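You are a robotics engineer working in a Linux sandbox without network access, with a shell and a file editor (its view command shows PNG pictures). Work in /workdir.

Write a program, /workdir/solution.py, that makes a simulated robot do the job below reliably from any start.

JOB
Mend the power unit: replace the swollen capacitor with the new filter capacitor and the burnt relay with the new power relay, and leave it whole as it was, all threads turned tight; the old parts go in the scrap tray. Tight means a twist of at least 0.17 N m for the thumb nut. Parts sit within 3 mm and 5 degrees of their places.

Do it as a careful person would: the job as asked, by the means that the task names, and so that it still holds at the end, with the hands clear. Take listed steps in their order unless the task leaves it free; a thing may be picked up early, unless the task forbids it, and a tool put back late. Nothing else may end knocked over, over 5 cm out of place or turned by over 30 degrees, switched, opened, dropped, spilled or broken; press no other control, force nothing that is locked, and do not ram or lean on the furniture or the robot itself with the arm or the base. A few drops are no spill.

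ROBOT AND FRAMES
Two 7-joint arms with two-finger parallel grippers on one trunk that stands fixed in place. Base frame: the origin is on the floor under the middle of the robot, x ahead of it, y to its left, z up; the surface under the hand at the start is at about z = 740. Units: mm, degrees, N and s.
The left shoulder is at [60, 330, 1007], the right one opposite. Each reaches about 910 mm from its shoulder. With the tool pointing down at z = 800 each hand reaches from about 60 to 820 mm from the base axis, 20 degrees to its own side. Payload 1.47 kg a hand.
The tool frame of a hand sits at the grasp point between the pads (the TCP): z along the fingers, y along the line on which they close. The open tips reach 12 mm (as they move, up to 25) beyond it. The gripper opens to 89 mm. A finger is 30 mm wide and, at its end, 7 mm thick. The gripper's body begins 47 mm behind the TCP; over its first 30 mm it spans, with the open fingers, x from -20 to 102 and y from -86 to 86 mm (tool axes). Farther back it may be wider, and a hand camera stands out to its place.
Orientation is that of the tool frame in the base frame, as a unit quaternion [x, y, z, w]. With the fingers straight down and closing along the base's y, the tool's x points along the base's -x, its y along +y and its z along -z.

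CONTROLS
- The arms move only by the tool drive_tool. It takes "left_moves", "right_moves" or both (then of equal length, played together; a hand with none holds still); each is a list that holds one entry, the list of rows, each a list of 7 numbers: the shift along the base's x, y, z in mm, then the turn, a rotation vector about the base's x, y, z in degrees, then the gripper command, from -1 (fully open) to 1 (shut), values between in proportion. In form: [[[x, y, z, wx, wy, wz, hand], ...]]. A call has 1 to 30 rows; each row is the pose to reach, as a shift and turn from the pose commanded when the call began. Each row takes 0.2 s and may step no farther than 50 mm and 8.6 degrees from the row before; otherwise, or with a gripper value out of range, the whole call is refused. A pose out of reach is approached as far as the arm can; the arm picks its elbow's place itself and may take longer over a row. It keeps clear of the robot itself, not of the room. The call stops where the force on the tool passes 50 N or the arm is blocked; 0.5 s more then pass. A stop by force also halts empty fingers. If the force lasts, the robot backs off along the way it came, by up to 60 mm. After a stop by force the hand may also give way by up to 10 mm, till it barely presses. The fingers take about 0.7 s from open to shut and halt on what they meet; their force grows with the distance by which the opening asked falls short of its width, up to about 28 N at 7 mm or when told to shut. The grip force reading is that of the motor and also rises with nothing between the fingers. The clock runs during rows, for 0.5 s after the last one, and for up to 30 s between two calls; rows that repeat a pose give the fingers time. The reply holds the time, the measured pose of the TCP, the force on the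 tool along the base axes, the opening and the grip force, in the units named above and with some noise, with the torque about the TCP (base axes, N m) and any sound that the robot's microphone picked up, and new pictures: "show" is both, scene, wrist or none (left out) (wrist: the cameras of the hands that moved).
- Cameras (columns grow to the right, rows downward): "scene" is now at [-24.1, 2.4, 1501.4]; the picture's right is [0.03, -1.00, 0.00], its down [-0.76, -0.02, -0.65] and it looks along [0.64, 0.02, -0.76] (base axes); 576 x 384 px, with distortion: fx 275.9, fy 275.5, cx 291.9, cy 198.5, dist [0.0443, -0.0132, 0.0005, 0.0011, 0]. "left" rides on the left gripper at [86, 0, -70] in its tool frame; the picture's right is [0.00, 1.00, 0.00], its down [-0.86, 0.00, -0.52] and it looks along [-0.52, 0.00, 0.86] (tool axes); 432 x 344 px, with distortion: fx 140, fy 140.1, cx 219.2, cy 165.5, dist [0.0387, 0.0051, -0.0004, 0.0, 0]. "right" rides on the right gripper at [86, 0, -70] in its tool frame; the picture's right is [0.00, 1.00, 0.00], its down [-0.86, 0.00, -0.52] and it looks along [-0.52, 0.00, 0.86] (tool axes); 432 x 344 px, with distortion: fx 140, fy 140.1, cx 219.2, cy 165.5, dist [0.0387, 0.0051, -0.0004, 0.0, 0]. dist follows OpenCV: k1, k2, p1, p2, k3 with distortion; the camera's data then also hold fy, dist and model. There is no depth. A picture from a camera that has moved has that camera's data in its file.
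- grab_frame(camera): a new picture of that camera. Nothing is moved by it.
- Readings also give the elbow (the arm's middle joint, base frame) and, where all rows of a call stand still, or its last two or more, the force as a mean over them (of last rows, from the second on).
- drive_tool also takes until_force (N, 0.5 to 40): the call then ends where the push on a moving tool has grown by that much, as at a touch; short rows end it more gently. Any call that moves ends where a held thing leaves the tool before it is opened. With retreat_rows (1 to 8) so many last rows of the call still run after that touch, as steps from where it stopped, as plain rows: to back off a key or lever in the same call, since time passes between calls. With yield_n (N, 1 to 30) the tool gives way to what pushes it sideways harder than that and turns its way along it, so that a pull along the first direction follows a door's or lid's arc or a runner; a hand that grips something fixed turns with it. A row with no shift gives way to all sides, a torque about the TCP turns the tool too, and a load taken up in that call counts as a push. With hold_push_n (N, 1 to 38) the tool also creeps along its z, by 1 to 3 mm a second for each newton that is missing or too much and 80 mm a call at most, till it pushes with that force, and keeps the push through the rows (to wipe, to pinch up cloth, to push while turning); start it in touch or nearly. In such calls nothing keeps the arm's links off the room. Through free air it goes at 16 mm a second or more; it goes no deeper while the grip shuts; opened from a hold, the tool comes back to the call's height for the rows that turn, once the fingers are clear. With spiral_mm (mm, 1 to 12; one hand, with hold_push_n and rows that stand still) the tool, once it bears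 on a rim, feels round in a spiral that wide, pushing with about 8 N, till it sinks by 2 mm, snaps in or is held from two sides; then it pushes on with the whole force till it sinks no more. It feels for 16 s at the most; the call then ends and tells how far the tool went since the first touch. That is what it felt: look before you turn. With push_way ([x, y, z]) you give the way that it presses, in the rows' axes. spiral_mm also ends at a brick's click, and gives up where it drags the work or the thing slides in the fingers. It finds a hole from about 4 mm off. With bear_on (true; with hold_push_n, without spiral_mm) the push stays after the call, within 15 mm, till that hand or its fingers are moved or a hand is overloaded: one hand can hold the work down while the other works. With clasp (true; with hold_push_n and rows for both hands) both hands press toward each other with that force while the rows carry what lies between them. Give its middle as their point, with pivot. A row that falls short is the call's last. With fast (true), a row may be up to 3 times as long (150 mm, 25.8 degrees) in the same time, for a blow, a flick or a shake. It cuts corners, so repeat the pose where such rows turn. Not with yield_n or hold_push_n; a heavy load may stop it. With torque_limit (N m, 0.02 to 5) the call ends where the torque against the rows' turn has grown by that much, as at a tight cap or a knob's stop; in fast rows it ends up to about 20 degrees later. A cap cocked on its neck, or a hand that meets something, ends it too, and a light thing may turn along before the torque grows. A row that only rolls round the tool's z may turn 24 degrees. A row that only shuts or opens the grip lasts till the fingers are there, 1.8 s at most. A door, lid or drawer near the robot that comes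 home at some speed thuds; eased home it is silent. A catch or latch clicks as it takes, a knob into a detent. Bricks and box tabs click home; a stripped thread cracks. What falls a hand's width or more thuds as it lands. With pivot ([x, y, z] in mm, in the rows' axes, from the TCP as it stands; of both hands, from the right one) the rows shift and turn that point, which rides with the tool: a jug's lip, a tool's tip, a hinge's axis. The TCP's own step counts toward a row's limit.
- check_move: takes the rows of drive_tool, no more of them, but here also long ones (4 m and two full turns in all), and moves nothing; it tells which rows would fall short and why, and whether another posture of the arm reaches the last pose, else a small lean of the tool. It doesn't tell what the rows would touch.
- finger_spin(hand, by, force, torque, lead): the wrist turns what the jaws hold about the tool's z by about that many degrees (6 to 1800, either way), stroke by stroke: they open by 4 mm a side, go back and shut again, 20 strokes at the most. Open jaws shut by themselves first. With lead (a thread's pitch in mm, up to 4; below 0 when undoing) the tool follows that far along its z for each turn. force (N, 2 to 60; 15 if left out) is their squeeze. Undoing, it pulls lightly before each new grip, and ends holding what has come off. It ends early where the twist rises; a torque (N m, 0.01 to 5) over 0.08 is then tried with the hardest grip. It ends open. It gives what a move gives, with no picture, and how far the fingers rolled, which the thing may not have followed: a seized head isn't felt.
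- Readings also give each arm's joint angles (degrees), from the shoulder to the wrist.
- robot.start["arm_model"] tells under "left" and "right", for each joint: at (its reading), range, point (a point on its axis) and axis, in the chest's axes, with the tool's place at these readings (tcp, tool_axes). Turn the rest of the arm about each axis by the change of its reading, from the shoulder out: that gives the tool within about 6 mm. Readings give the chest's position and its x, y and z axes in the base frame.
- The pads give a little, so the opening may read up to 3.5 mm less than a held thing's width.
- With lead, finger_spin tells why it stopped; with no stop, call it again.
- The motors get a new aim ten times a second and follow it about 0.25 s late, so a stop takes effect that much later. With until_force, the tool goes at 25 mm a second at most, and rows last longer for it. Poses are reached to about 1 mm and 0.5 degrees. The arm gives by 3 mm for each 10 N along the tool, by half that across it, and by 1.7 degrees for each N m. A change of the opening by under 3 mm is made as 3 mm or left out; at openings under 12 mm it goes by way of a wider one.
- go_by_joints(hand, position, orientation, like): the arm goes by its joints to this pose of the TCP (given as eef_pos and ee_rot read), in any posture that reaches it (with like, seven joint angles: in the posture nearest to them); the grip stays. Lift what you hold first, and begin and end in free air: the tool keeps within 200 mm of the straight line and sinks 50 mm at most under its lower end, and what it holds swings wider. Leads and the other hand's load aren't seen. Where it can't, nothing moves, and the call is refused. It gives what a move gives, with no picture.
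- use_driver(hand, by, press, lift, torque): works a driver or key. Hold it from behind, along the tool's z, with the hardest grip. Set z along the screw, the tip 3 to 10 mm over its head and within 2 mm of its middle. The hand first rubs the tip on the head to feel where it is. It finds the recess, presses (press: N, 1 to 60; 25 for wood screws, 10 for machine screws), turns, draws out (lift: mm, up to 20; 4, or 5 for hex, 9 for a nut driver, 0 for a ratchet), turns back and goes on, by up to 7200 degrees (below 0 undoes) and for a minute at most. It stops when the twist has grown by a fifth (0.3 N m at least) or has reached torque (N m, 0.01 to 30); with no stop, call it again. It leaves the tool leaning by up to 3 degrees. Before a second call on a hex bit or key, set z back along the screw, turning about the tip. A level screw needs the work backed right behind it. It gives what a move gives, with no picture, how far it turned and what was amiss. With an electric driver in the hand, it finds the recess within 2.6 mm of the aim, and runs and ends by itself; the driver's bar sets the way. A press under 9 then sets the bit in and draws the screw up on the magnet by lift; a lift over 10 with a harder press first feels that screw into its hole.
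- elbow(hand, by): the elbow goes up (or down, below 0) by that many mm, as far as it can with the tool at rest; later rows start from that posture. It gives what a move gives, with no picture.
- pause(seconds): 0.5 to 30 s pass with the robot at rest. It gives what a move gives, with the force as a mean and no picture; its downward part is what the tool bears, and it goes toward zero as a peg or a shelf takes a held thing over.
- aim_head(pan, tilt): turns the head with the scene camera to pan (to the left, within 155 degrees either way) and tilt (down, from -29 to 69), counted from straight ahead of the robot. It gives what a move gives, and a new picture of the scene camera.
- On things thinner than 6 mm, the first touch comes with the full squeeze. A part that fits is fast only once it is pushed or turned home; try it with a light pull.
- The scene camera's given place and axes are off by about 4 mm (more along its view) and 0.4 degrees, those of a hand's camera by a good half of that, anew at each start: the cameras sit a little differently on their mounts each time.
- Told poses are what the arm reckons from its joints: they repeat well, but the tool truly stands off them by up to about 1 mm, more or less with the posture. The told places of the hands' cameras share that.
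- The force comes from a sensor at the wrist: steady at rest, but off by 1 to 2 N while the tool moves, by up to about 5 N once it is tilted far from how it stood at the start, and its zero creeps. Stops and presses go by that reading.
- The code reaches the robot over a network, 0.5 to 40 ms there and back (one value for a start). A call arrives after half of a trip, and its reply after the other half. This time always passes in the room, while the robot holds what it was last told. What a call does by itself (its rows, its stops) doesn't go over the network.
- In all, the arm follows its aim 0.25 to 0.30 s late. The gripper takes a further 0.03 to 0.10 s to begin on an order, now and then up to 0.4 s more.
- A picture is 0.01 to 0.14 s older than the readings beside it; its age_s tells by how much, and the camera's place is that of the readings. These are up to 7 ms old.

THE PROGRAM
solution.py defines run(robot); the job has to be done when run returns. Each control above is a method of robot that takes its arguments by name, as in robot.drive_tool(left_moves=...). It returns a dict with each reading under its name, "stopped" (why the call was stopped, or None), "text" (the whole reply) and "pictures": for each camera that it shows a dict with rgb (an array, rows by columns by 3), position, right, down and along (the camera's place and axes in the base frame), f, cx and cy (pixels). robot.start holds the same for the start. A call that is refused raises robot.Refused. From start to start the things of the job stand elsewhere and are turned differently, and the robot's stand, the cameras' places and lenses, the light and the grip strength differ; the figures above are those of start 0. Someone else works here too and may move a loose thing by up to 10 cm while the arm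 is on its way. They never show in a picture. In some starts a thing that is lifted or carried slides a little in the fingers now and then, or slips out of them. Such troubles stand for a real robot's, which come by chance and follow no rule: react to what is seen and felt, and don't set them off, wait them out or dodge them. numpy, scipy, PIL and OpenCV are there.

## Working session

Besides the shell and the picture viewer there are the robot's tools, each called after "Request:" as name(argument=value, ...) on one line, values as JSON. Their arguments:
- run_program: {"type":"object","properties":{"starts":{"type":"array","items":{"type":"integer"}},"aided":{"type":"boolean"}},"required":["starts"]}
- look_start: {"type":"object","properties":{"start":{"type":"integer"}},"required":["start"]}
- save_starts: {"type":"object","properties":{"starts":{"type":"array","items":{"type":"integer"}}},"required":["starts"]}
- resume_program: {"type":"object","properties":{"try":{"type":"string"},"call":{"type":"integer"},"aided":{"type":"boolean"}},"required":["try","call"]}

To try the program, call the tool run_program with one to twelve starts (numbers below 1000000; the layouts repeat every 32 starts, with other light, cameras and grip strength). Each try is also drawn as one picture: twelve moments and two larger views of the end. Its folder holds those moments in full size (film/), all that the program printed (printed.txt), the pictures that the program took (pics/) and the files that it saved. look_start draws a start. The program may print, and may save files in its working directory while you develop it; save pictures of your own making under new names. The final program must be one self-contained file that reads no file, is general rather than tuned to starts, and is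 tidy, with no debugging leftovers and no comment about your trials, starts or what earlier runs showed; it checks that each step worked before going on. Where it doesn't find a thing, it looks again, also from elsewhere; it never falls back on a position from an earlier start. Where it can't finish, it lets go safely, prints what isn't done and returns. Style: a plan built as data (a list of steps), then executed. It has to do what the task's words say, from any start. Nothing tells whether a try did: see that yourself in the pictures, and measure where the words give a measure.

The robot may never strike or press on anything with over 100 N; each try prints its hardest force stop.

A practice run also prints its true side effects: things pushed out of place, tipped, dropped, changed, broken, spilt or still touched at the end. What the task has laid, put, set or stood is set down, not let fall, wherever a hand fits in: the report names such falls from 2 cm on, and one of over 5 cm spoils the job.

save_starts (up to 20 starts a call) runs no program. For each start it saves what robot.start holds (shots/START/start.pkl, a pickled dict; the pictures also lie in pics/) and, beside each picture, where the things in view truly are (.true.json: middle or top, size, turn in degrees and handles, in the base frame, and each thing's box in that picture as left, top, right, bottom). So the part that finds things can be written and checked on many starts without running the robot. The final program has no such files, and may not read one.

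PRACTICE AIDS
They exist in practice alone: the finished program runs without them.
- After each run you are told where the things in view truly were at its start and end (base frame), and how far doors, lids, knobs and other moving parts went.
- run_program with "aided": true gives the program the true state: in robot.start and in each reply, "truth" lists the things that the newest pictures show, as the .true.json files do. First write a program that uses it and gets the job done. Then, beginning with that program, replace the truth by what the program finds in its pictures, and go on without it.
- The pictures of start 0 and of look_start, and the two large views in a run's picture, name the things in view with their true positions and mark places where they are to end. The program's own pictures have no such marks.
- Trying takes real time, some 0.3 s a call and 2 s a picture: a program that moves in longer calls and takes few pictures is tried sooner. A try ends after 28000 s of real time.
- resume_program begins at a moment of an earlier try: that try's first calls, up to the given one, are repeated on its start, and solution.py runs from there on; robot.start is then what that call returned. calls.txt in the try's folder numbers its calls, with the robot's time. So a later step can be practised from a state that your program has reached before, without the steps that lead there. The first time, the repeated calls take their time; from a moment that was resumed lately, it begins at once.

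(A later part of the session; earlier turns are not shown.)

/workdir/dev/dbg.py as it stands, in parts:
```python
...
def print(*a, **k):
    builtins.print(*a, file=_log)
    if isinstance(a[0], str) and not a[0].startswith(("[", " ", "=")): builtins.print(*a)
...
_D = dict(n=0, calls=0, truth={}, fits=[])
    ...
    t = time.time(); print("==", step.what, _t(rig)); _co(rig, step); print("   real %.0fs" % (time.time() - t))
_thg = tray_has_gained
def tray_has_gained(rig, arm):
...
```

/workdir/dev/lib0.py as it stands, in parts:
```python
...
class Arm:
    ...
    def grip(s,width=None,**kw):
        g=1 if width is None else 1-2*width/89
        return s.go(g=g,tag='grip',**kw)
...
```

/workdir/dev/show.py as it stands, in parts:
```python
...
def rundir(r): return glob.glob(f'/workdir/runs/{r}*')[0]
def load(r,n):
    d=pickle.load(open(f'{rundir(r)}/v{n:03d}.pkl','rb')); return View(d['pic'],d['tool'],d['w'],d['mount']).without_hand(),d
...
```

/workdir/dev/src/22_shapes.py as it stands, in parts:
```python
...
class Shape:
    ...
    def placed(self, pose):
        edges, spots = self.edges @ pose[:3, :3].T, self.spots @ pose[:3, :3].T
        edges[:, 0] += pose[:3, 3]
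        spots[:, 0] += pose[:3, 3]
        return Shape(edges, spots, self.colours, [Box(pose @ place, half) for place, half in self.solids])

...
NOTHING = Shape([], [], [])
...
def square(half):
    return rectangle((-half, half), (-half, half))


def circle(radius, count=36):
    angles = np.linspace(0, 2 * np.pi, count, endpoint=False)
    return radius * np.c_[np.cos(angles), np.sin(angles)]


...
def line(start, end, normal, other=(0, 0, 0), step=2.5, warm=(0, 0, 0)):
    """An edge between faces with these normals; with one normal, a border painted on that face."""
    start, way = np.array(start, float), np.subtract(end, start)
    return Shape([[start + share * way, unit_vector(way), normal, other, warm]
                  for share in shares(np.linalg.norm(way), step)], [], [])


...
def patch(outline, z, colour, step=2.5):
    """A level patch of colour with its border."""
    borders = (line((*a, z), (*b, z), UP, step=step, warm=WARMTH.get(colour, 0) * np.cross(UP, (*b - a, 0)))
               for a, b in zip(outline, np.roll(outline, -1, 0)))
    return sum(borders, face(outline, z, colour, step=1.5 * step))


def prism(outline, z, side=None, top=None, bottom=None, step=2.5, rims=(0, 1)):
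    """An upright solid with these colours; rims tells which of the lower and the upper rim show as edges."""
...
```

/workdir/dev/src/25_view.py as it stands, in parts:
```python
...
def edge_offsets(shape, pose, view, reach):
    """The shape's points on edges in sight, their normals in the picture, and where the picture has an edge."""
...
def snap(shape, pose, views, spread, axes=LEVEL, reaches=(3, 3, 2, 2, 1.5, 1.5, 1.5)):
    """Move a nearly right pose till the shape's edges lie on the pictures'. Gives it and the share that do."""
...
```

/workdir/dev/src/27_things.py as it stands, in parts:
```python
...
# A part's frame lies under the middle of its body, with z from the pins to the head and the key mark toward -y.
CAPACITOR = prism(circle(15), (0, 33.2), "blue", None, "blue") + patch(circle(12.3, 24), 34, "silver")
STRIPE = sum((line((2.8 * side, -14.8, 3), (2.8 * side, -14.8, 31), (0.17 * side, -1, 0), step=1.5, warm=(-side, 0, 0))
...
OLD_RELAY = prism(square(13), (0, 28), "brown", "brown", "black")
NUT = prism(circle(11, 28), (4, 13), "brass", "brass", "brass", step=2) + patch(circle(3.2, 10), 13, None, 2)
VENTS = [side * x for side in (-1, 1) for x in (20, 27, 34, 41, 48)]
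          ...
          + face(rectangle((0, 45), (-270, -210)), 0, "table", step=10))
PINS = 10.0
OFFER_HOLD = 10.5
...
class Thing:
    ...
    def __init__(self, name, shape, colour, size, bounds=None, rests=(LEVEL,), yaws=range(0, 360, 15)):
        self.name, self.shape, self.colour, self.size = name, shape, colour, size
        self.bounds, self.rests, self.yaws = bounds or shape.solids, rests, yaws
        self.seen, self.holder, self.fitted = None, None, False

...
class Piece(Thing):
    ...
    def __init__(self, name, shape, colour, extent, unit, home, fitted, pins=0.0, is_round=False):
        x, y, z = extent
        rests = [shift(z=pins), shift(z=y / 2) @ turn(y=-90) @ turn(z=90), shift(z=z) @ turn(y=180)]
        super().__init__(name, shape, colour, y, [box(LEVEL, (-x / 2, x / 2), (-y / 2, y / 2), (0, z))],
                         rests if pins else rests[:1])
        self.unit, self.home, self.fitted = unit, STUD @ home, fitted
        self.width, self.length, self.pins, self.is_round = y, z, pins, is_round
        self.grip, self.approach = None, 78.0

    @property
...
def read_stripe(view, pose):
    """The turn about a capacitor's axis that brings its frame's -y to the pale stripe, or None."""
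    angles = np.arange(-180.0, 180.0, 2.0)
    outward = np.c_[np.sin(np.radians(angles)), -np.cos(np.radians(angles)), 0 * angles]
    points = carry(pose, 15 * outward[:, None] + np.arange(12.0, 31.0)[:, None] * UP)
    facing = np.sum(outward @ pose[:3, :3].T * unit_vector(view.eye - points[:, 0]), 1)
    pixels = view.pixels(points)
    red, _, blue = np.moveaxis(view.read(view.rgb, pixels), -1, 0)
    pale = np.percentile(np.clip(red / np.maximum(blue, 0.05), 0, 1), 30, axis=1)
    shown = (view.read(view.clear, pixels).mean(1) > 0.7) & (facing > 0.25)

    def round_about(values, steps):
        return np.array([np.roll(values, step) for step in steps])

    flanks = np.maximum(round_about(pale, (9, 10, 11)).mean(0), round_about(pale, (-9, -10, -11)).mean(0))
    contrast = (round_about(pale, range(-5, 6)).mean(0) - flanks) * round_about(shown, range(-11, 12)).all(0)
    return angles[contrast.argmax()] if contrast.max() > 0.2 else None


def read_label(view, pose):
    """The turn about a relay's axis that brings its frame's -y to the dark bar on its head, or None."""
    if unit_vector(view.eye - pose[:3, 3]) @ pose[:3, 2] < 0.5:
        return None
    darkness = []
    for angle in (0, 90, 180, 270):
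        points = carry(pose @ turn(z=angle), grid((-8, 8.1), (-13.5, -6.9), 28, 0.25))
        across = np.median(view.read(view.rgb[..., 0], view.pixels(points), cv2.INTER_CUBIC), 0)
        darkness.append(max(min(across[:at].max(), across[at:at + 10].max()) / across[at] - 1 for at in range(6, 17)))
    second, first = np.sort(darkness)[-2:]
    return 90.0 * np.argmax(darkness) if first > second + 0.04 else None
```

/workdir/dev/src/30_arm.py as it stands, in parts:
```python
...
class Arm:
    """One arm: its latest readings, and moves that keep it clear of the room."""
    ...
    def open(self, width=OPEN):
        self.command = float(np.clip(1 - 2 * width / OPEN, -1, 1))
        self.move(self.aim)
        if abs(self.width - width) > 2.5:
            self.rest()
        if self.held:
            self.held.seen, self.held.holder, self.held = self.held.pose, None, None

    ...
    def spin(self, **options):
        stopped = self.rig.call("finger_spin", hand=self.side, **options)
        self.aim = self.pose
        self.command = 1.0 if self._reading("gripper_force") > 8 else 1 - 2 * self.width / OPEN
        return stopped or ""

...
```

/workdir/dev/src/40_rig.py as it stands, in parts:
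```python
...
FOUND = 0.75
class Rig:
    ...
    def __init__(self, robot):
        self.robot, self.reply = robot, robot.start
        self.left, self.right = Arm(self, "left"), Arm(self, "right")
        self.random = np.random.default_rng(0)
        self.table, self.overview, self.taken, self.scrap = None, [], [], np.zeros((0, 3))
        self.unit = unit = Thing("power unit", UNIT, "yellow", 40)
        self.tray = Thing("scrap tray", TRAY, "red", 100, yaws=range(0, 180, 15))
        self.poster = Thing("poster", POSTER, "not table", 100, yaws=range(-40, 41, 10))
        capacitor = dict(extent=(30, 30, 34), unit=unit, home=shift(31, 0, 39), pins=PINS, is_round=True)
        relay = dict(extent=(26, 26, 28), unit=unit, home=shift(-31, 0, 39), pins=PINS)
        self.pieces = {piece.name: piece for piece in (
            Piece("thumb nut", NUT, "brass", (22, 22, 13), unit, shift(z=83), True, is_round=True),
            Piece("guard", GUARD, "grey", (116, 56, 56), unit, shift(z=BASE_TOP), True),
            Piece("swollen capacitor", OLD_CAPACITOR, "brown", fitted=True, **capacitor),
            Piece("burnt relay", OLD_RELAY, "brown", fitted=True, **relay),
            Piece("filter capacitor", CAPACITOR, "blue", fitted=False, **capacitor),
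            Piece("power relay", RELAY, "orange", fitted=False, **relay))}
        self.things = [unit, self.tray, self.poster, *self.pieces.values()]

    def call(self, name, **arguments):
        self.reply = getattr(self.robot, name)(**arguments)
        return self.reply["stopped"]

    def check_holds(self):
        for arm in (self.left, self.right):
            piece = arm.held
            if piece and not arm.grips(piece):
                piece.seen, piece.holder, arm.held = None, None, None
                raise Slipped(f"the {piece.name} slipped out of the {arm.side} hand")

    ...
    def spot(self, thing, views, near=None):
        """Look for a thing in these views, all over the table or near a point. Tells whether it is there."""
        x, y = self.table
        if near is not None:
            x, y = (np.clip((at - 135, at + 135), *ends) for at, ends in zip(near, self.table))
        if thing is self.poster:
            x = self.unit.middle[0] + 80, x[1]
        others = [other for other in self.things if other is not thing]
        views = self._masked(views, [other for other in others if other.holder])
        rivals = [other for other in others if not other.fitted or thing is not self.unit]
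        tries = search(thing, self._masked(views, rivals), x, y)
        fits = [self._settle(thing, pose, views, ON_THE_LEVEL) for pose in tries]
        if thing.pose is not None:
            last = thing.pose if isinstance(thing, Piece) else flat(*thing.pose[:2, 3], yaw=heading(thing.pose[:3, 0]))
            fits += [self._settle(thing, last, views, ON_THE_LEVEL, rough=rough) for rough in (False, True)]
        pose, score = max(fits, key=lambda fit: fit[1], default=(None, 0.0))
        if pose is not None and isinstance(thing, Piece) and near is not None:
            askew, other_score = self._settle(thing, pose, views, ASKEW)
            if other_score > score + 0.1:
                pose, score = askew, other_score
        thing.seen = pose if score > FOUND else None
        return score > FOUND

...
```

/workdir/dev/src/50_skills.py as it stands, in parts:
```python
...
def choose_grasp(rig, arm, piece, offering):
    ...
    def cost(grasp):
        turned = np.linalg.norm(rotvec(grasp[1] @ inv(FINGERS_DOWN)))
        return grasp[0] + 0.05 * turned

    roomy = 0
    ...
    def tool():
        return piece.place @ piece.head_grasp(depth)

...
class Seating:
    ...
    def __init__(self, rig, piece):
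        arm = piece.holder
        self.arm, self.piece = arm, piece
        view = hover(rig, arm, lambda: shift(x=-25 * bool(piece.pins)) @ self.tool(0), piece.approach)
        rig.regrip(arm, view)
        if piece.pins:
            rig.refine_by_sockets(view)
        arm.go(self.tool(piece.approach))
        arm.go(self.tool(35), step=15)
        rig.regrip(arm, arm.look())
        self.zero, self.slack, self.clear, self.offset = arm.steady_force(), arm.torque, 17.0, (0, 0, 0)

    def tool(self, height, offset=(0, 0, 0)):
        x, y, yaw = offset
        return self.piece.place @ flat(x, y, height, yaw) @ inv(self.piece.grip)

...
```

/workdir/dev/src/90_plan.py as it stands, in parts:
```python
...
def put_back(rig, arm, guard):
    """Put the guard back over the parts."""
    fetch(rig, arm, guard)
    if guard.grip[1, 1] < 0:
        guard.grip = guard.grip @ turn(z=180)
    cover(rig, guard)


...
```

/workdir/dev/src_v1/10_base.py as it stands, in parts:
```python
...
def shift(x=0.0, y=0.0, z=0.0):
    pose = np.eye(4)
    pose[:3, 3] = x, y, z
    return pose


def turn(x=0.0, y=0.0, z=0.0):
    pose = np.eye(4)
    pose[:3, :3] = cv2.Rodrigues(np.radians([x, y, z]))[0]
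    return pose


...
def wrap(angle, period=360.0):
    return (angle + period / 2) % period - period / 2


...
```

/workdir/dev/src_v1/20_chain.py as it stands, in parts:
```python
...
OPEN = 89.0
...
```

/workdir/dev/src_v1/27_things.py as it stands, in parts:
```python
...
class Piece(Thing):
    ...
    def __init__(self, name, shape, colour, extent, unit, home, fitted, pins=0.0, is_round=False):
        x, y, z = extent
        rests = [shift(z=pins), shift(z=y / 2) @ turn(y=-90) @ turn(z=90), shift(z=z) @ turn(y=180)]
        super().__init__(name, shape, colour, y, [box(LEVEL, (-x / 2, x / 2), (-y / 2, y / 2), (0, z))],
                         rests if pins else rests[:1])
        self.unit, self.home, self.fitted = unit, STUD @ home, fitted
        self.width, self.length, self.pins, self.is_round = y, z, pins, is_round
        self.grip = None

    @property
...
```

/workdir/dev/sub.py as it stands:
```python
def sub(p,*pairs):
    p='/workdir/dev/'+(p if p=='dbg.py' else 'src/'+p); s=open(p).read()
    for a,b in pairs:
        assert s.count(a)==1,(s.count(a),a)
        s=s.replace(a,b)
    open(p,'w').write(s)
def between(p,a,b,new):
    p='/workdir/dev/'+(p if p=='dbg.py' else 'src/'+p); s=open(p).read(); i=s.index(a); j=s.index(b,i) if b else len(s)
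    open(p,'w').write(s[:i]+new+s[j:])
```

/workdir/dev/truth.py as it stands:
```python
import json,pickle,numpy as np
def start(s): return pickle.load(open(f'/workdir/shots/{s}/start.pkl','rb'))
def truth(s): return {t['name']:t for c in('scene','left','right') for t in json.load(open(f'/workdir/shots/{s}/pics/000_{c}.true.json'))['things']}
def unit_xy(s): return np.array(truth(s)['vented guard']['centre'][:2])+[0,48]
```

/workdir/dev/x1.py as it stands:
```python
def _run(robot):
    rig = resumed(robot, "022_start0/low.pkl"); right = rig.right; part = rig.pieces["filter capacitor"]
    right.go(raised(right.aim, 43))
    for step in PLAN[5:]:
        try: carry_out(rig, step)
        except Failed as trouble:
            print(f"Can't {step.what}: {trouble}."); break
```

View /workdir/runs/024_start0/film.png

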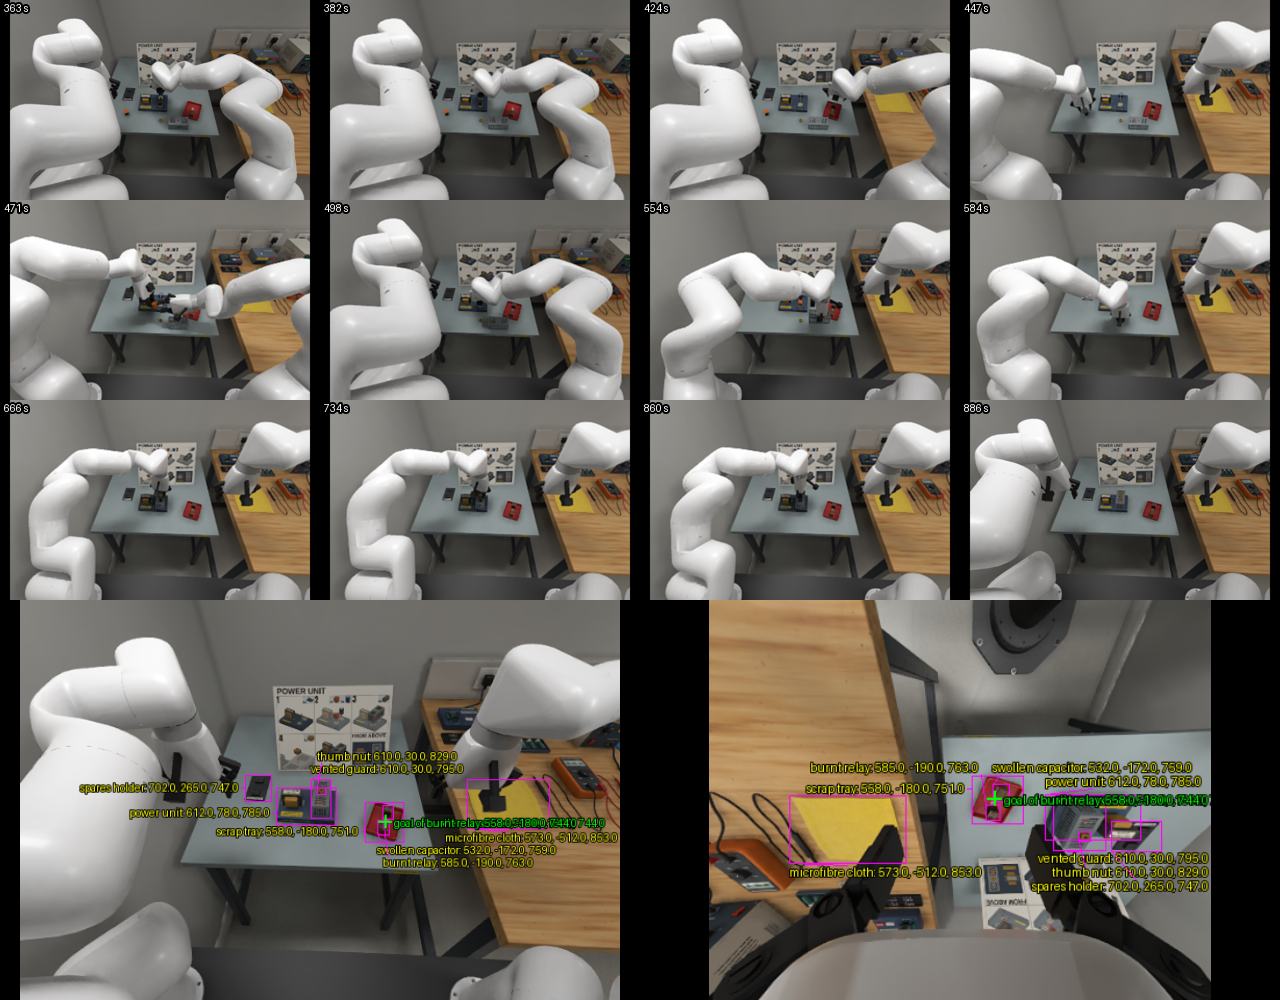

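```bash
cd /workdir/dev; cat vis.py; python3 show.py 024_start0 27:200 28:260 29 30 21:110 22:130 24:130 26:130
```

```text
# dev helpers: load the program's source and draw fits
import sys,glob,pickle,numpy as np,cv2
sys.path.insert(0,'/workdir/dev')
from truth import *
for f in sorted(glob.glob('/workdir/dev/src/*.py')): exec(compile(open(f).read(),f,'exec'))
np.set_printoptions(precision=2,suppress=True,linewidth=200)
def tool_of(st,side):
    T=shift(*st[side+'_eef_pos']); T[:3,:3]=Rot.from_quat(st[side+'_ee_rot']).as_matrix(); return T
def start_view(s,side,mount=None):
    st=start(s); return View(st['pictures'][side],tool_of(st,side),st[side+'_width'],NOMINAL_MOUNT if mount is None else mount)
def draw(view,items,size=70,sc=5,centre=None,text='',gamma=0.8,mask=False,image=None):
    """items: (shape,pose[,colour])"""
    c=view.pixels(carry(items[0][1],items[0][0].middle)) if centre is None else np.array(centre,float)
    w,h=(size,size) if np.isscalar(size) else size
    o=np.round(c-[w/2,h/2])
    M=np.array([[sc,0,-o[0]*sc+(sc-1)/2],[0,sc,-o[1]*sc+(sc-1)/2]])
    src=view.rgb if image is None else image
    if mask: src=src*(0.6+0.4*view.clear[...,None])+0.25*(1-view.clear[...,None])*[0,1,0]
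    im=cv2.warpAffine((np.clip(src*0.8,0,1)**gamma*255).astype('u1'),M,(int(w*sc),int(h*sc)),flags=cv2.INTER_CUBIC)
    for it in items:
        shape,pose=it[:2]; col=it[2] if len(it)>2 else (0,255,0)
        pts,ac,off,tr=edge_offsets(shape,pose,view,1.5)
        if not len(pts): continue
        for p,a,d,t in zip(view.pixels(carry(pose,pts)),ac,off,tr):
            q=M@[*p,1]; cv2.circle(im,(int(q[0]*16),int(q[1]*16)),14,col if abs(d)<0.75 and t>0.4 else (255,0,255),-1,cv2.LINE_AA,4)
    cv2.putText(im,text,(3,12),0,0.42,(255,255,0)); return im
def sheet(ims,cols,out='/workdir/v/m.png'):
    h=max(i.shape[0] for i in ims); w=max(i.shape[1] for i in ims)
    W=np.zeros((h*((len(ims)+cols-1)//cols),w*cols,3),'u1')
    for k,i in enumerate(ims): W[k//cols*h:k//cols*h+i.shape[0],k%cols*w:k%cols*w+i.shape[1]]=i
    cv2.imwrite(out,W[...,::-1])
M0={'left':NOMINAL_MOUNT@shift(-1.7,0.25,-0.45),'right':NOMINAL_MOUNT@shift(-0.63,-2.0,0.11)}
def told(p):
    T=shift(*p['position']); T[:3,:3]=np.array([p['right'],p['down'],p['along']]).T; return T
def old_view(name,side='right',w=89):
    d=pickle.load(open(f'/workdir/runs/{name}.pkl','rb'))
    tool=d['tool'] if 'tool' in d else shift(*({'right':(0.1,1.5,0.2),'left':(-.8,-.5,.2)}[side]))@told(d['pic'])@inv(NOMINAL_MOUNT)
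    return View(d['pic'],tool,d.get('w',w),M0[side])
def orth(v,U,z,xr,yr,res,step=10):
    xs=np.arange(xr[1],xr[0],-res); ys=np.arange(yr[1],yr[0],-res)
    X=carry(U,np.stack(np.broadcast_arrays(xs[:,None],ys[None,:],z),-1))
    im=(np.clip(v.read(v.rgb,v.pixels(X),cv2.INTER_CUBIC)*0.8,0,1)**0.8*255).astype('u1')
    for x in np.arange(np.ceil(xr[0]/step)*step,xr[1],step):
        r=int(round((xr[1]-x)/res)); cv2.putText(im,f'{x:.0f}',(0,r+4),0,0.35,(255,0,0))
        for y in np.arange(np.ceil(yr[0]/step)*step,yr[1],step): cv2.circle(im,(int(round((yr[1]-y)/res)),r),1,(0,255,0),-1)
    for y in np.arange(np.ceil(yr[0]/step)*step,yr[1],2*step): cv2.putText(im,f'{y:.0f}',(int(round((yr[1]-y)/res))-8,10),0,0.35,(255,0,0))
    return im

def lying(x,y,z,az):
    return flat(x,y,z,az)@turn(y=-90)@turn(z=90)
def true_part(T,name):
    t=T[name]; h=12 if 'cap' in name else 9
    return lying(*t['centre'],t['yaw'])@shift(z=-h)
import os
def mounts():
    if not os.path.exists('/workdir/dev/mounts.pkl'):
        pickle.dump({(s,c):find_mount(start(s)['pictures'][c],start(s)[c+'_width'])[0] for s in range(32) for c in('left','right')},open('/workdir/dev/mounts.pkl','wb'))
    return pickle.load(open('/workdir/dev/mounts.pkl','rb'))
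```

View /workdir/v/m.png

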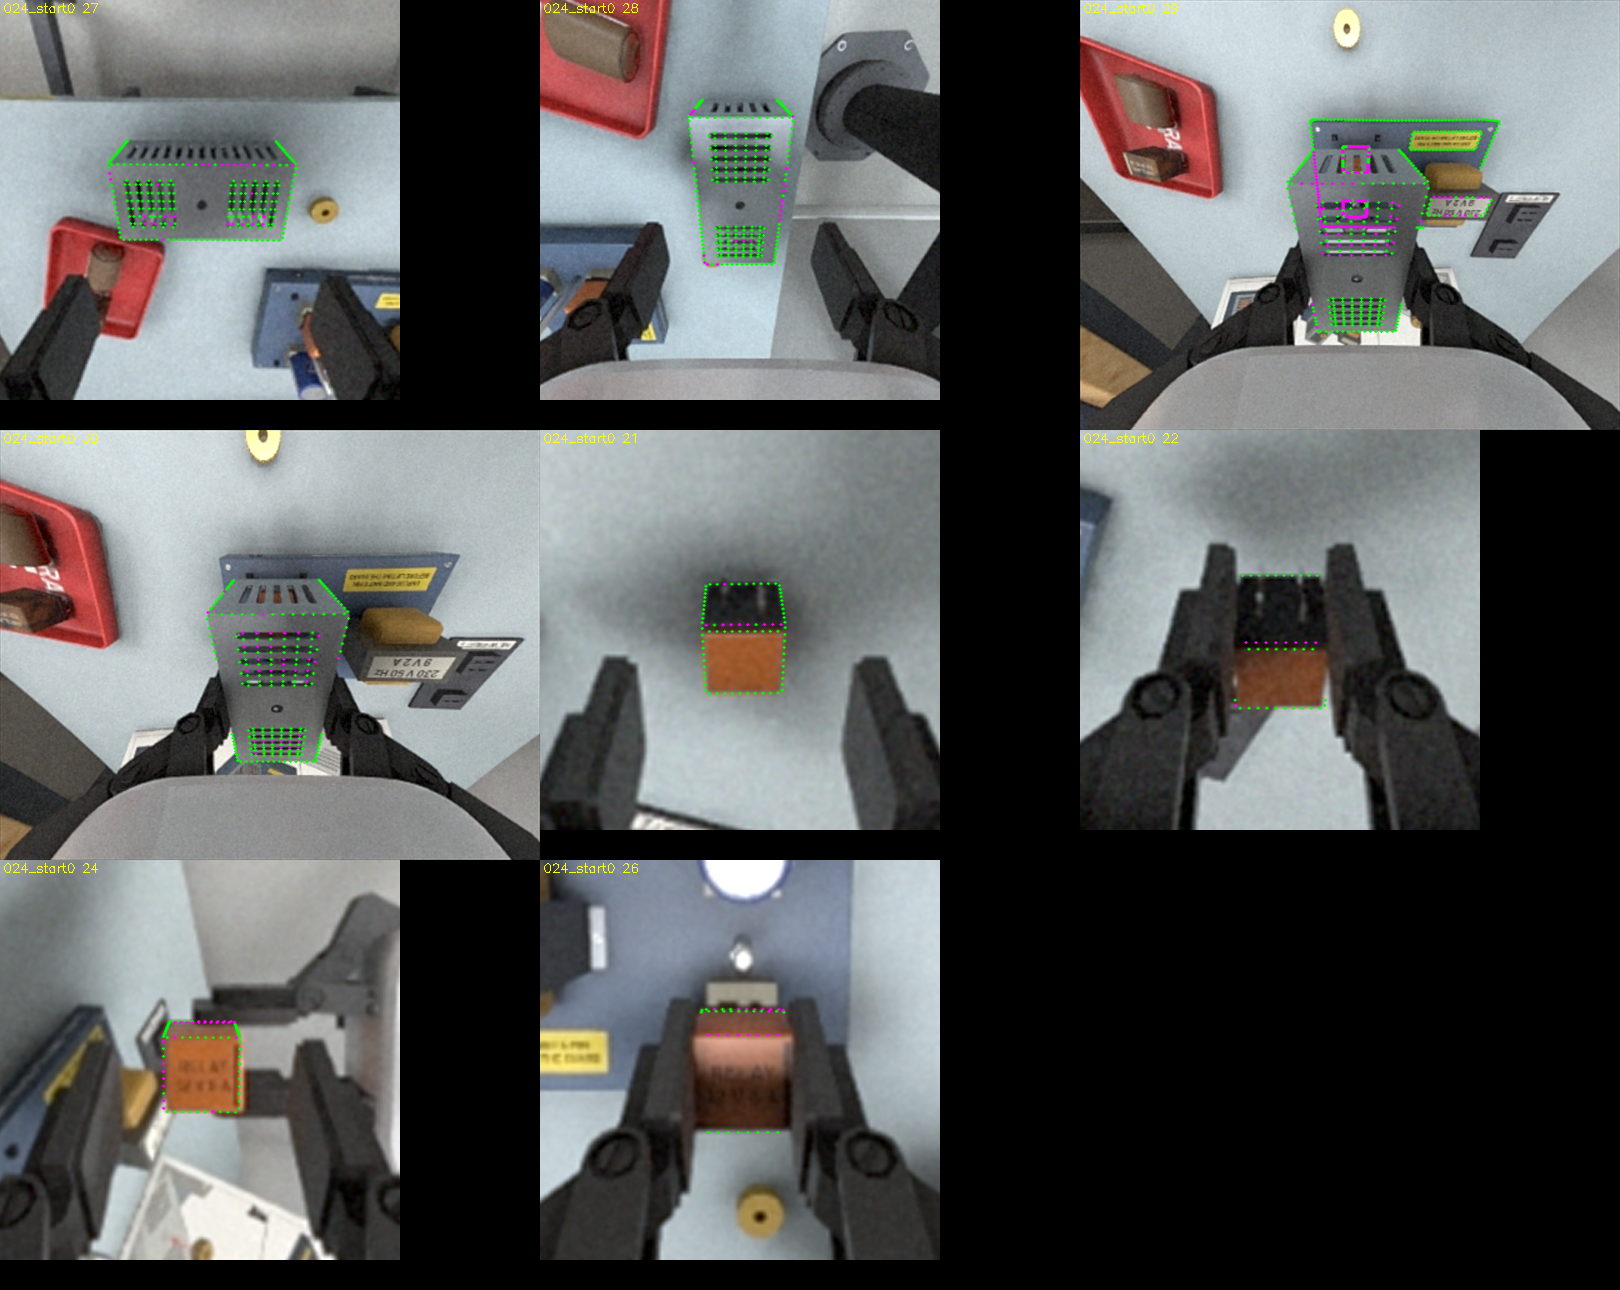

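```bash
cd /workdir/dev; cat > t16.py <<'EOF'
from show import *
def resid(shape,pose,views):
    o=[];w=[]
    for v in views:
        p,a,d,t=edge_offsets(shape,pose,v,1.5); o+=list(d); w+=list(t)
    o,w=np.array(o),np.array(w); return np.sum(w/(1+(o/0.35)**2))/len(w)
def relay(L,b=2.5,h=13):
    return (prism(square(h), (b, L), "orange", "orange", rims=(1,)) + prism(square(h), (0, b), "black", None, "black", rims=(0,))
         + sum((line((h, -12, b), (h, 12, b), (1, 0, 0)).placed(turn(z=angle)) for angle in (0, 90, 180, 270)),NOTHING))
def cap(L): return prism(circle(15), (0, L-0.8), "blue", None, "blue") + patch(circle(12.3, 24), L, "silver")
for run,ns,name,mk,Ls in (('024_start0',(20,21),'power relay',relay,(27,28,29,30,31)),('022_start0',(8,9),'filter capacitor',cap,(33,34,35,36,37))):
    vs=[load(run,n) for n in ns]; T=vs[-1][1]['truth'][name]; print(T)
    P=pickle.load(open(glob.glob(f'{rundir(run)}/f{ns[-1]:03d}_*')[0],'rb'))[1]
    for L in Ls:
        for sel in ([0],[1],[0,1]):
            V=[vs[k][0] for k in sel]; p,s=snap(mk(L),P,V,(3,3,0.1,0.1,0.1,3))
            c=(np.array(T['centre'])-p[:3,3])@p[:3,:3]; print(L,sel,'%.2f %.3f'%(s,resid(mk(L),p,V)),'true centre in part',c,'z',p[2,3].round(1),end=' | ')
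        print()
    print([ (v.eye-P[:3,3])@P[:3,:3] for v,_ in vs])
EOF
python3 t16.py
```

```text
{'name': 'power relay', 'centre': [520.0, 245.0, 753.0], 'size': [26.0, 26.0, 38.0], 'yaw': -159.0, 'tilt': 90, 'foot_top_z': [740.0, 766.0]}
27 [0] 0.72 0.519 true centre in part [-0.15  0.99 10.08] z 754.0 | 27 [1] 0.70 0.533 true centre in part [ 0.13  0.99 10.55] z 754.0 | 27 [0, 1] 0.72 0.499 true centre in part [-0.02  0.99 10.38] z 754.0 | 
28 [0] 0.71 0.531 true centre in part [-0.16  0.99 10.36] z 754.0 | 28 [1] 0.80 0.510 true centre in part [ 0.15  0.99 11.44] z 754.0 | 28 [0, 1] 0.73 0.481 true centre in part [-0.    0.99 10.79] z 754.0 | 
29 [0] 0.68 0.524 true centre in part [ 0.11  0.99 11.84] z 754.0 | 29 [1] 0.73 0.601 true centre in part [ 0.16  0.99 12.41] z 754.0 | 29 [0, 1] 0.71 0.535 true centre in part [ 0.13  0.99 12.27] z 754.0 | 
30 [0] 0.66 0.555 true centre in part [ 0.17  0.99 12.36] z 754.0 | 30 [1] 0.72 0.524 true centre in part [ 0.17  0.99 12.64] z 754.0 | 30 [0, 1] 0.70 0.515 true centre in part [ 0.11  0.99 12.46] z 754.0 | 
31 [0] 0.64 0.504 true centre in part [ 0.17  0.99 12.62] z 754.0 | 31 [1] 0.60 0.493 true centre in part [ 0.17  0.99 12.49] z 754.0 | 31 [0, 1] 0.61 0.472 true centre in part [ 0.07  0.99 12.48] z 754.0 | 
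[array([ -30.05, -194.97,  -63.69]), array([   1.33, -145.26,  -88.88])]
{'name': 'filter capacitor', 'centre': [683.0, 349.0, 755.0], 'size': [30.0, 30.0, 44.0], 'yaw': -145.0, 'tilt': 90, 'foot_top_z': [740.0, 770.0]}
33 [0] 0.63 0.438 true centre in part [ 0.68 -0.26 14.05] z 754.7 | 33 [1] 0.64 0.443 true centre in part [ 0.56 -0.26 13.66] z 754.7 | 33 [0, 1] 0.65 0.432 true centre in part [ 0.58 -0.26 13.79] z 754.7 | 
34 [0] 0.65 0.474 true centre in part [ 0.7  -0.26 14.08] z 754.7 | 34 [1] 0.71 0.462 true centre in part [ 0.53 -0.26 13.72] z 754.7 | 34 [0, 1] 0.69 0.463 true centre in part [ 0.58 -0.26 13.93] z 754.7 | 
35 [0] 0.70 0.487 true centre in part [ 0.69 -0.26 14.16] z 754.7 | 35 [1] 0.72 0.492 true centre in part [ 0.48 -0.26 13.84] z 754.7 | 35 [0, 1] 0.73 0.483 true centre in part [ 0.56 -0.26 14.01] z 754.7 | 
36 [0] 0.68 0.503 true centre in part [ 0.72 -0.26 14.34] z 754.7 | 36 [1] 0.71 0.480 true centre in part [ 0.54 -0.26 14.11] z 754.7 | 36 [0, 1] 0.69 0.485 true centre in part [ 0.59 -0.26 14.25] z 754.7 | 
37 [0] 0.64 0.459 true centre in part [ 0.72 -0.26 14.41] z 754.7 | 37 [1] 0.67 0.457 true centre in part [ 0.58 -0.26 14.06] z 754.7 | 37 [0, 1] 0.67 0.450 true centre in part [ 0.63 -0.26 14.29] z 754.7 | 
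[array([ -51.75, -195.66,  -53.93]), array([   1.02, -143.99,  -90.62])]
```

```bash
cd /workdir/dev; cat > t16.py <<'EOF'
from show import *
def resid(shape,pose,views):
    o=[];w=[]
    for v in views:
        p,a,d,t=edge_offsets(shape,pose,v,1.5); o+=list(d); w+=list(t)
    o,w=np.array(o),np.array(w); return np.sum(w/(1+(o/0.35)**2))/len(w)
def relay(L,b=2.5,h=13):
    return (prism(square(h), (b, L), "orange", "orange", rims=(1,)) + prism(square(h), (0, b), "black", None, "black", rims=(0,))
         + sum((line((h, -12, b), (h, 12, b), (1, 0, 0)).placed(turn(z=angle)) for angle in (0, 90, 180, 270)),NOTHING))
run='024_start0'; vs=[load(run,n) for n in (20,21,22,23,24,25,26)]
Ps=[pickle.load(open(glob.glob(f'{rundir(run)}/f{n:03d}_power_r*')[0],'rb'))[1] for n in (20,21,22,23,24,25,26)]
for L in (29,30):
  for b in (1,2,3,4):
    for h in (12.6,13):
        out=[]
        for (v,d),P in zip(vs,Ps):
            T=d['truth']['power relay']; P=P.copy(); P[:3,3]=np.array(T['centre'])-P[:3,2]*11
            p,s=snap(relay(L,b,h),P,[v],(1,1,1,0.3,0.3,0.3)); out.append('%.2f %s'%(resid(relay(L,b,h),p,[v]),np.round((P-p)[:3,3]@p[:3,:3],1)))
        print(L,b,h,' '.join(out))
EOF
python3 t16.py
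```

```text
29 1 12.6 0.43 [0.1 0.1 0. ] 0.45 [0.  0.2 0.6] 0.38 [ 0.5 -0.1  0.5] 0.43 [0.1 0.1 0.1] 0.42 [-0.1  0.2 -0. ] 0.43 [ 0.8 -0.   0.2] 0.31 [-1.   0.1  0.2]
29 1 13 0.46 [ 0.  -0.1  0.4] 0.59 [ 0.1 -0.2  0.5] 0.52 [ 0.2 -0.4  0.5] 0.40 [ 0.3 -0.1 -0.1] 0.52 [-0.2 -0.2  0. ] 0.50 [ 1.2  0.3 -0.4] 0.27 [-0.4  0.2 -0.2]
29 2 12.6 0.46 [ 0.2  0.1 -0. ] 0.46 [0.  0.2 0.5] 0.39 [ 0.5 -0.1  0.3] 0.27 [ 0.1  0.2 -0.1] 0.42 [-0.1  0.2 -0.1] 0.45 [0.5 0.  0.2] 0.28 [-1.   0.1  0.2]
29 2 13 0.48 [-0.  -0.   0.3] 0.58 [ 0.1 -0.2  0.5] 0.52 [ 0.2 -0.3  0.5] 0.37 [ 0.4  0.2 -0.1] 0.51 [-0.2 -0.2  0. ] 0.38 [ 1.   0.2 -0.2] 0.27 [-0.2  0.2 -0.2]
29 3 12.6 0.51 [ 0.1  0.1 -0.3] 0.45 [0.  0.2 0.4] 0.46 [ 0.5 -0.1  0.1] 0.35 [ 0.1  0.5 -0.4] 0.43 [-0.   0.2 -0.1] 0.51 [0.3 0.1 0. ] 0.23 [-0.9  0.   0.2]
29 3 13 0.52 [-0.2  0.  -0. ] 0.59 [ 0.1 -0.2  0.5] 0.57 [ 0.2 -0.3  0.4] 0.42 [ 0.3  0.3 -0.1] 0.52 [-0.2 -0.2  0. ] 0.33 [ 0.7  0.  -0.1] 0.27 [-0.1  0.1 -0.2]
29 4 12.6 0.57 [0.  0.1 0.1] 0.55 [0.  0.2 0.4] 0.53 [ 0.5 -0.1  0.6] 0.42 [ 0.1  0.3 -0.1] 0.43 [ 0.   0.2 -0.1] 0.49 [ 0.1  0.2 -0.2] 0.42 [ 0.4 -0.2 -0.2]
29 4 13 0.60 [-0.2 -0.1  0.3] 0.67 [ 0.1 -0.2  0.4] 0.64 [ 0.2 -0.4  0.5] 0.52 [ 0.3  0.  -0.1] 0.51 [-0.2 -0.2  0. ] 0.32 [ 0.3 -0.1  0.3] 0.29 [ 0.   0.1 -0.1]
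30 1 12.6 0.49 [ 0.  -0.1  0.8] 0.53 [ 0.1 -0.2  0.9] 0.53 [ 0.6 -0.4  0.7] 0.43 [ 0.1 -0.   0.1] 0.44 [-0.6  0.  -0.1] 0.46 [ 0.9 -0.  -0.2] 0.31 [-1.   0.1  0.2]
30 1 13 0.51 [ 0.1 -0.3  0.7] 0.63 [ 0.1 -0.7  0.7] 0.45 [ 0.2 -0.7  0.3] 0.37 [ 0.2  0.  -0.1] 0.52 [-0.4 -0.3  0.2] 0.53 [ 1.2  0.3 -0.3] 0.42 [-0.6  0.2 -0.1]
30 2 12.6 0.48 [ 0.1 -0.1  0.7] 0.52 [ 0.  -0.2  0.8] 0.51 [ 0.6 -0.4  0.7] 0.25 [ 0.1  0.4 -0.3] 0.44 [-0.5  0.1 -0. ] 0.37 [ 0.6  0.  -0.1] 0.26 [-0.9 -0.   0.2]
30 2 13 0.52 [ 0.  -0.3  0.7] 0.61 [ 0.1 -0.6  0.6] 0.45 [ 0.2 -0.7  0.4] 0.35 [ 0.2  0.2 -0.1] 0.51 [-0.4 -0.3  0.2] 0.41 [ 1.   0.2 -0.3] 0.38 [-0.5  0.2 -0.1]
30 3 12.6 0.50 [ 0.1 -0.1  0.6] 0.52 [ 0.  -0.2  0.8] 0.53 [ 0.6 -0.4  0.7] 0.31 [ 0.2  0.5 -0.4] 0.44 [-0.5  0.1 -0.1] 0.35 [0.3 0.1 0.3] 0.29 [-0.  -0.2 -0. ]
30 3 13 0.54 [-0.  -0.3  0.7] 0.61 [ 0.1 -0.6  0.6] 0.48 [ 0.2 -0.5  0.4] 0.40 [ 0.2  0.3 -0.1] 0.51 [-0.4 -0.3  0.2] 0.34 [ 0.7  0.1 -0.2] 0.37 [-0.5  0.2 -0. ]
30 4 12.6 0.56 [ 0.  -0.1  0.4] 0.52 [ 0.  -0.2  0.7] 0.62 [ 0.6 -0.4  0.6] 0.39 [ 0.1  0.3 -0.1] 0.43 [-0.4  0.1 -0. ] 0.42 [0.1 0.2 0.3] 0.36 [ 0.2 -0.3  0.1]
30 4 13 0.59 [-0.2 -0.3  0.5] 0.63 [ 0.1 -0.5  0.5] 0.60 [ 0.2 -0.8  0.3] 0.49 [ 0.3  0.1 -0.1] 0.50 [-0.4 -0.3  0.2] 0.31 [ 0.5  0.  -0.1] 0.36 [-0.4  0.2  0. ]
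```

```bash
cd /workdir
cat > /tmp/e.py <<'EOF'
import sys; sys.path.insert(0,'/workdir/dev')
from sub import *
between('27_things.py','CAPACITOR = prism','NUT = prism','''CAPACITOR = prism(circle(15), (0, 35.2), "blue", None, "blue") + patch(circle(12.3, 24), 36, "silver")
STRIPE = sum((line((2.8 * side, -14.8, 4), (2.8 * side, -14.8, 33), (0.17 * side, -1, 0), step=1.5, warm=(-side, 0, 0))
              for side in (-1, 1)), NOTHING)
RELAY = (prism(square(13), (4, 29.6), "orange", "orange", rims=(1,))
         + prism(square(13), (0, 4), "black", None, "black", rims=(0,))
         + sum((line((13, -12, 4), (13, 12, 4), (1, 0, 0)).placed(turn(z=angle)) for angle in (0, 90, 180, 270)),
               NOTHING))
OLD_CAPACITOR = prism(circle(15), (0, 36), "brown", "brown", "brown")
OLD_RELAY = prism(square(13), (0, 30), "brown", "brown", "black")
''')
sub('27_things.py',("PINS = 10.0","PINS = 8.0"),("np.arange(12.0, 31.0)","np.arange(13.0, 33.0)"),("(-13.5, -6.9), 28, 0.25)","(-13.5, -6.9), 29.6, 0.25)"),
 ("        self.grip, self.approach = None, 78.0\n","        self.grip = None\n"),
 ("self.seen, self.holder, self.fitted = None, None, False","self.seen, self.recalled, self.holder, self.fitted = None, None, None, False"))
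sub('40_rig.py',("extent=(30, 30, 34), unit=unit, home=shift(31, 0, 39)","extent=(30, 30, 36), unit=unit, home=shift(31, 0, 37)"),
 ("extent=(26, 26, 28), unit=unit, home=shift(-31, 0, 39)","extent=(26, 26, 30), unit=unit, home=shift(-31, 0, 37)"),
 ("piece.seen, piece.holder, arm.held = None, None, None","piece.recalled, piece.seen, piece.holder, arm.held = piece.pose, None, None, None"),
 ('''        thing.seen = pose if score > FOUND else None
''','''        if thing.pose is not None:
            thing.recalled = thing.pose
        if thing is self.pieces["guard"] and pose is not None and pose[:3, 0] @ thing.recalled[:3, 0] < 0:
            pose = pose @ turn(z=180)
        thing.seen = pose if score > FOUND else None
'''))
sub('50_skills.py',("piece.approach)\n        rig","80)\n        rig"),("self.tool(piece.approach)","self.tool(80)"),
 ('''        return grasp[0] + 0.05 * turned
''','''        backward = piece.name == "guard" and grasp[1][:3, 1] @ piece.pose[:3, 1] < 0
        return grasp[0] + 0.05 * turned + 20 * backward
'''))
sub('90_plan.py',('''    if guard.grip[1, 1] < 0:
        guard.grip = guard.grip @ turn(z=180)
''',''))
sub('dbg.py',('''_thg = tray''','''_mv = Arm.move
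def _mv2(s, *g, **k):
    t0 = s.torque; r = _mv(s, *g, **k)
    if "torque_limit" in k and "hold_push_n" not in k: print("   tight test", r and r[:60], t0 * 1000, s.torque * 1000)
    return r
Arm.move = _mv2
_thg = tray'''))
EOF
python3 /tmp/e.py
cat > dev/quick.py <<'EOF'

_spin = Arm.spin
def _spin2(s, **o):
    if o["by"] < 0 and not _D.get("spun"):
        _D["spun"] = 1; w = s.width; op = 1 - 2 * 34 / OPEN; k = s.side + "_moves"
        room = s.rig.reply[s.side + " joints allow a turn about the tool's z of"]; lo, hi = max(min(room) + 20, -156), min(max(room) - 20, 156)
        print("   room", room)
        def rows(a, b, z0, z1, g):
            n = int(np.ceil(abs(b - a) / 23.5)); return [(a + (b - a) * i / n, z0 + (z1 - z0) * i / n, g) for i in range(1, n + 1)] + [(b, z1, g)]
        def play(rs, a0, z0):
            r = s.rig.call("drive_tool", **{k: [[[0, 0, z - z0, 0, 0, float(wrap(-(a - a0))), g] for a, z, g in rs]]})
            if r: print("   quick stop", r)
        play([(0, 0, op)] + rows(0, hi, 0, 0, op), 0, 0); z = 0; n = int(1700 // (hi - lo))
        for i in range(n):
            dz = (hi - lo) / 360
            play([(hi, z, 1)] + rows(hi, lo, z, z + dz, 1), hi, z); z += dz
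            play([(lo, z, op)] + rows(lo, hi if i < n - 1 else 0, z, z, op), lo, z)
        s.aim = s.pose; s.command = op
    return _spin(s, **o)
Arm.spin = _spin2
def tighten(arm, nut):
    arm.spin(by=150, lead=1)
EOF
dev/build.sh dev/dbg.py dev/quick.py
```

```text
(no output)
```

Request:
run_program(starts=[2], aided=true)

```text
start 2: the program ran to its end; ended at 208 s after 106 calls; force stops 0; side effects: none; picture: runs/025_start2/film.png
truly, at the start (base frame, mm): vented guard middle [665.0, 32.0, 795.0], turned -90.0 degrees; filter capacitor middle [545.0, 52.0, 755.0], turned 151.0 degrees; power relay middle [524.0, 255.0, 753.0], turned -87.0 degrees; thumb nut middle [665.0, 32.0, 829.0], turned -90.0 degrees; psu scrap top [653.0, -182.0, 744.0], turned -14.0 degrees; scrap tray middle [653.0, -182.0, 751.0], turned -14.0 degrees; microfibre cloth middle [623.0, -512.0, 853.0], its own corners [[530.0, -415.0, 853.0], [524.0, -600.0, 853.0], [710.0, -607.0, 853.0], [716.0, -422.0, 853.0]], 100% lying open; power unit middle [665.0, 80.0, 785.0], turned -90.0 degrees
truly, at the end (base frame, mm): vented guard middle [665.0, 32.0, 795.0], turned -90.0 degrees; filter capacitor middle [545.0, 52.0, 755.0], turned 151.0 degrees; power relay middle [524.0, 255.0, 753.0], turned -87.0 degrees; thumb nut middle [665.0, 32.0, 835.0], turned 85.0 degrees; burnt relay middle [634.0, 32.0, 788.0], turned -90.0 degrees; psu scrap top [653.0, -182.0, 744.0], turned -14.0 degrees; microfibre cloth middle [623.0, -512.0, 853.0], its own corners [[530.0, -415.0, 853.0], [524.0, -600.0, 853.0], [710.0, -607.0, 853.0], [716.0, -422.0, 853.0]], 100% lying open; scrap tray middle [653.0, -182.0, 751.0], turned -14.0 degrees; power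 unit middle [665.0, 80.0, 785.0], turned -90.0 degrees; spares holder middle [720.0, 314.0, 747.0], turned -97.0 degrees
take the thumb nut off: the thumb nut slipped out of the left hand
Can't take the thumb nut off: the thumb nut is nowhere to be seen.
Not done: take the thumb nut off; take the guard off; pull the swollen capacitor; put the swollen capacitor in the scrap tray; plug in the filter capacitor; pull the burnt relay; put the burnt relay in the scrap tray; plug in the power relay; put the guard back; screw the thumb nut tight; take the hands clear
```

```bash
cd /workdir; cat runs/025_start2/log.txt | cut -c1-230; sed -n 14,50p runs/025_start2/calls.txt | cut -c1-200
```

```text
== find the unit, the tray and the new parts [0 0s]
   mount left [ 0.  -1.8  3.7] 0.94
   mount right [0.5 0.3 0.3] 0.91
[9 12s] v2 spot power unit at [665.5  79.4 784.3] yaw -90.3 tilt 0 ERR [ 0.5 -0.6 -0.7] yaw -0.3 (tilt 0) [1.03, 0.43] 0.3s
[9 12s] v2 spot scrap tray at [ 653.  -181.7  751.8] yaw 165.5 tilt 0 ERR [0.  0.3 0.8] yaw 179.5 (tilt 0) [1.44, 1.44, 0.74] 0.2s
[9 12s] v2 spot poster at [851.5  22.9 750.5] yaw -80.3 tilt 0 [1.11, 0.85, 0.82] 0.7s
[9 12s] v2 spot filter capacitor at [545.1  51.8 754.2] yaw 150.5 tilt 90 ERR [ 0.1 -0.2 -0.8] yaw -0.5 (tilt 90) [1.2, 0.9, 0.75] 1.2s
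[9 12s] v2 spot power relay at [525.4 255.  752.3] yaw -83.9 tilt 90 ERR [ 1.4  0.  -0.7] yaw 3.1 (tilt 90) [1.28, 1.08, 1.02] 0.8s
   real 13s
== take the thumb nut off [9 12s]
   mount left [ 0.1 -1.7  3.7] 0.97
[17 27s] v3 spot power unit at [665.5  80.2 785. ] yaw -90.1 tilt 0 ERR [0.5 0.2 0. ] yaw -0.1 (tilt 0) [1.26, 1.25, 1.24] 0.2s
[22 33s] shut left 22.3 grip 27.6 [-0.   0.1  0.5]
   room [30.0, -350.0]
[44 126s] finger_spin {'fingers rolled': -670.0, 'strokes': 4} it has come off its thread and is still held z 862.0 w 21.6
[45 127s] drive_tool {} stopped in row 4 (left hand): the held thing left the tool; the commanded pose is now the measured one z 899.0 w 0.0
take the thumb nut off: the thumb nut slipped out of the left hand
   mount left [ 0.  -1.8  3.4] 0.94
   mount right [0.5 0.3 0.3] 0.91
[59 143s] v5 spot thumb nut none [] 0.0s
   mount left [ 0.  -1.8  3.3] 0.98
[65 153s] v6 spot thumb nut none [] 0.0s
   mount right [0.5 0.2 0.5] 0.82
[73 166s] v7 spot thumb nut none [] 0.0s
   mount left [ 0.1 -1.8  3.3] 0.87
[83 176s] v8 spot thumb nut none [] 0.0s
   mount right [0.5 0.4 0.2] 0.92
[93 192s] v9 spot thumb nut none [] 0.0s
[99 201s] v10 spot thumb nut none [] 0.0s
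   mount right [0.5 0.2 0.6] 0.81
[103 204s] v11 spot thumb nut none [] 0.0s
Can't take the thumb nut off: the thumb nut is nowhere to be seen.
Not done: take the thumb nut off; take the guard off; pull the swollen capacitor; put the swollen capacitor in the scrap tray; plug in the filter capacitor; pull the burnt relay; put the burnt relay in the scrap tray; plug in the 
14 24.8 s go_by_joints
15 26.5 s go_by_joints
16 27.2 s drive_tool
17 27.2 s grab_frame
18 28.7 s drive_tool
19 29.6 s drive_tool
20 31.0 s drive_tool
21 32.1 s drive_tool
22 33.0 s drive_tool
23 34.4 s drive_tool
24 37.1 s drive_tool
25 40.2 s drive_tool
26 43.0 s drive_tool
27 45.7 s drive_tool
28 48.7 s drive_tool
29 51.4 s drive_tool
30 54.1 s drive_tool
31 56.9 s drive_tool
32 59.6 s drive_tool
33 62.3 s drive_tool
34 65.3 s drive_tool
35 68.0 s drive_tool
36 70.7 s drive_tool
37 73.5 s drive_tool
38 76.2 s drive_tool
39 78.9 s drive_tool
40 81.9 s drive_tool
41 84.6 s drive_tool
42 87.3 s drive_tool
43 89.9 s drive_tool
44 126.2 s finger_spin
45 127.4 s drive_tool
46 128.4 s drive_tool
47 129.3 s drive_tool
48 130.2 s drive_tool
49 131.6 s drive_tool
50 133.8 s go_by_joints
```

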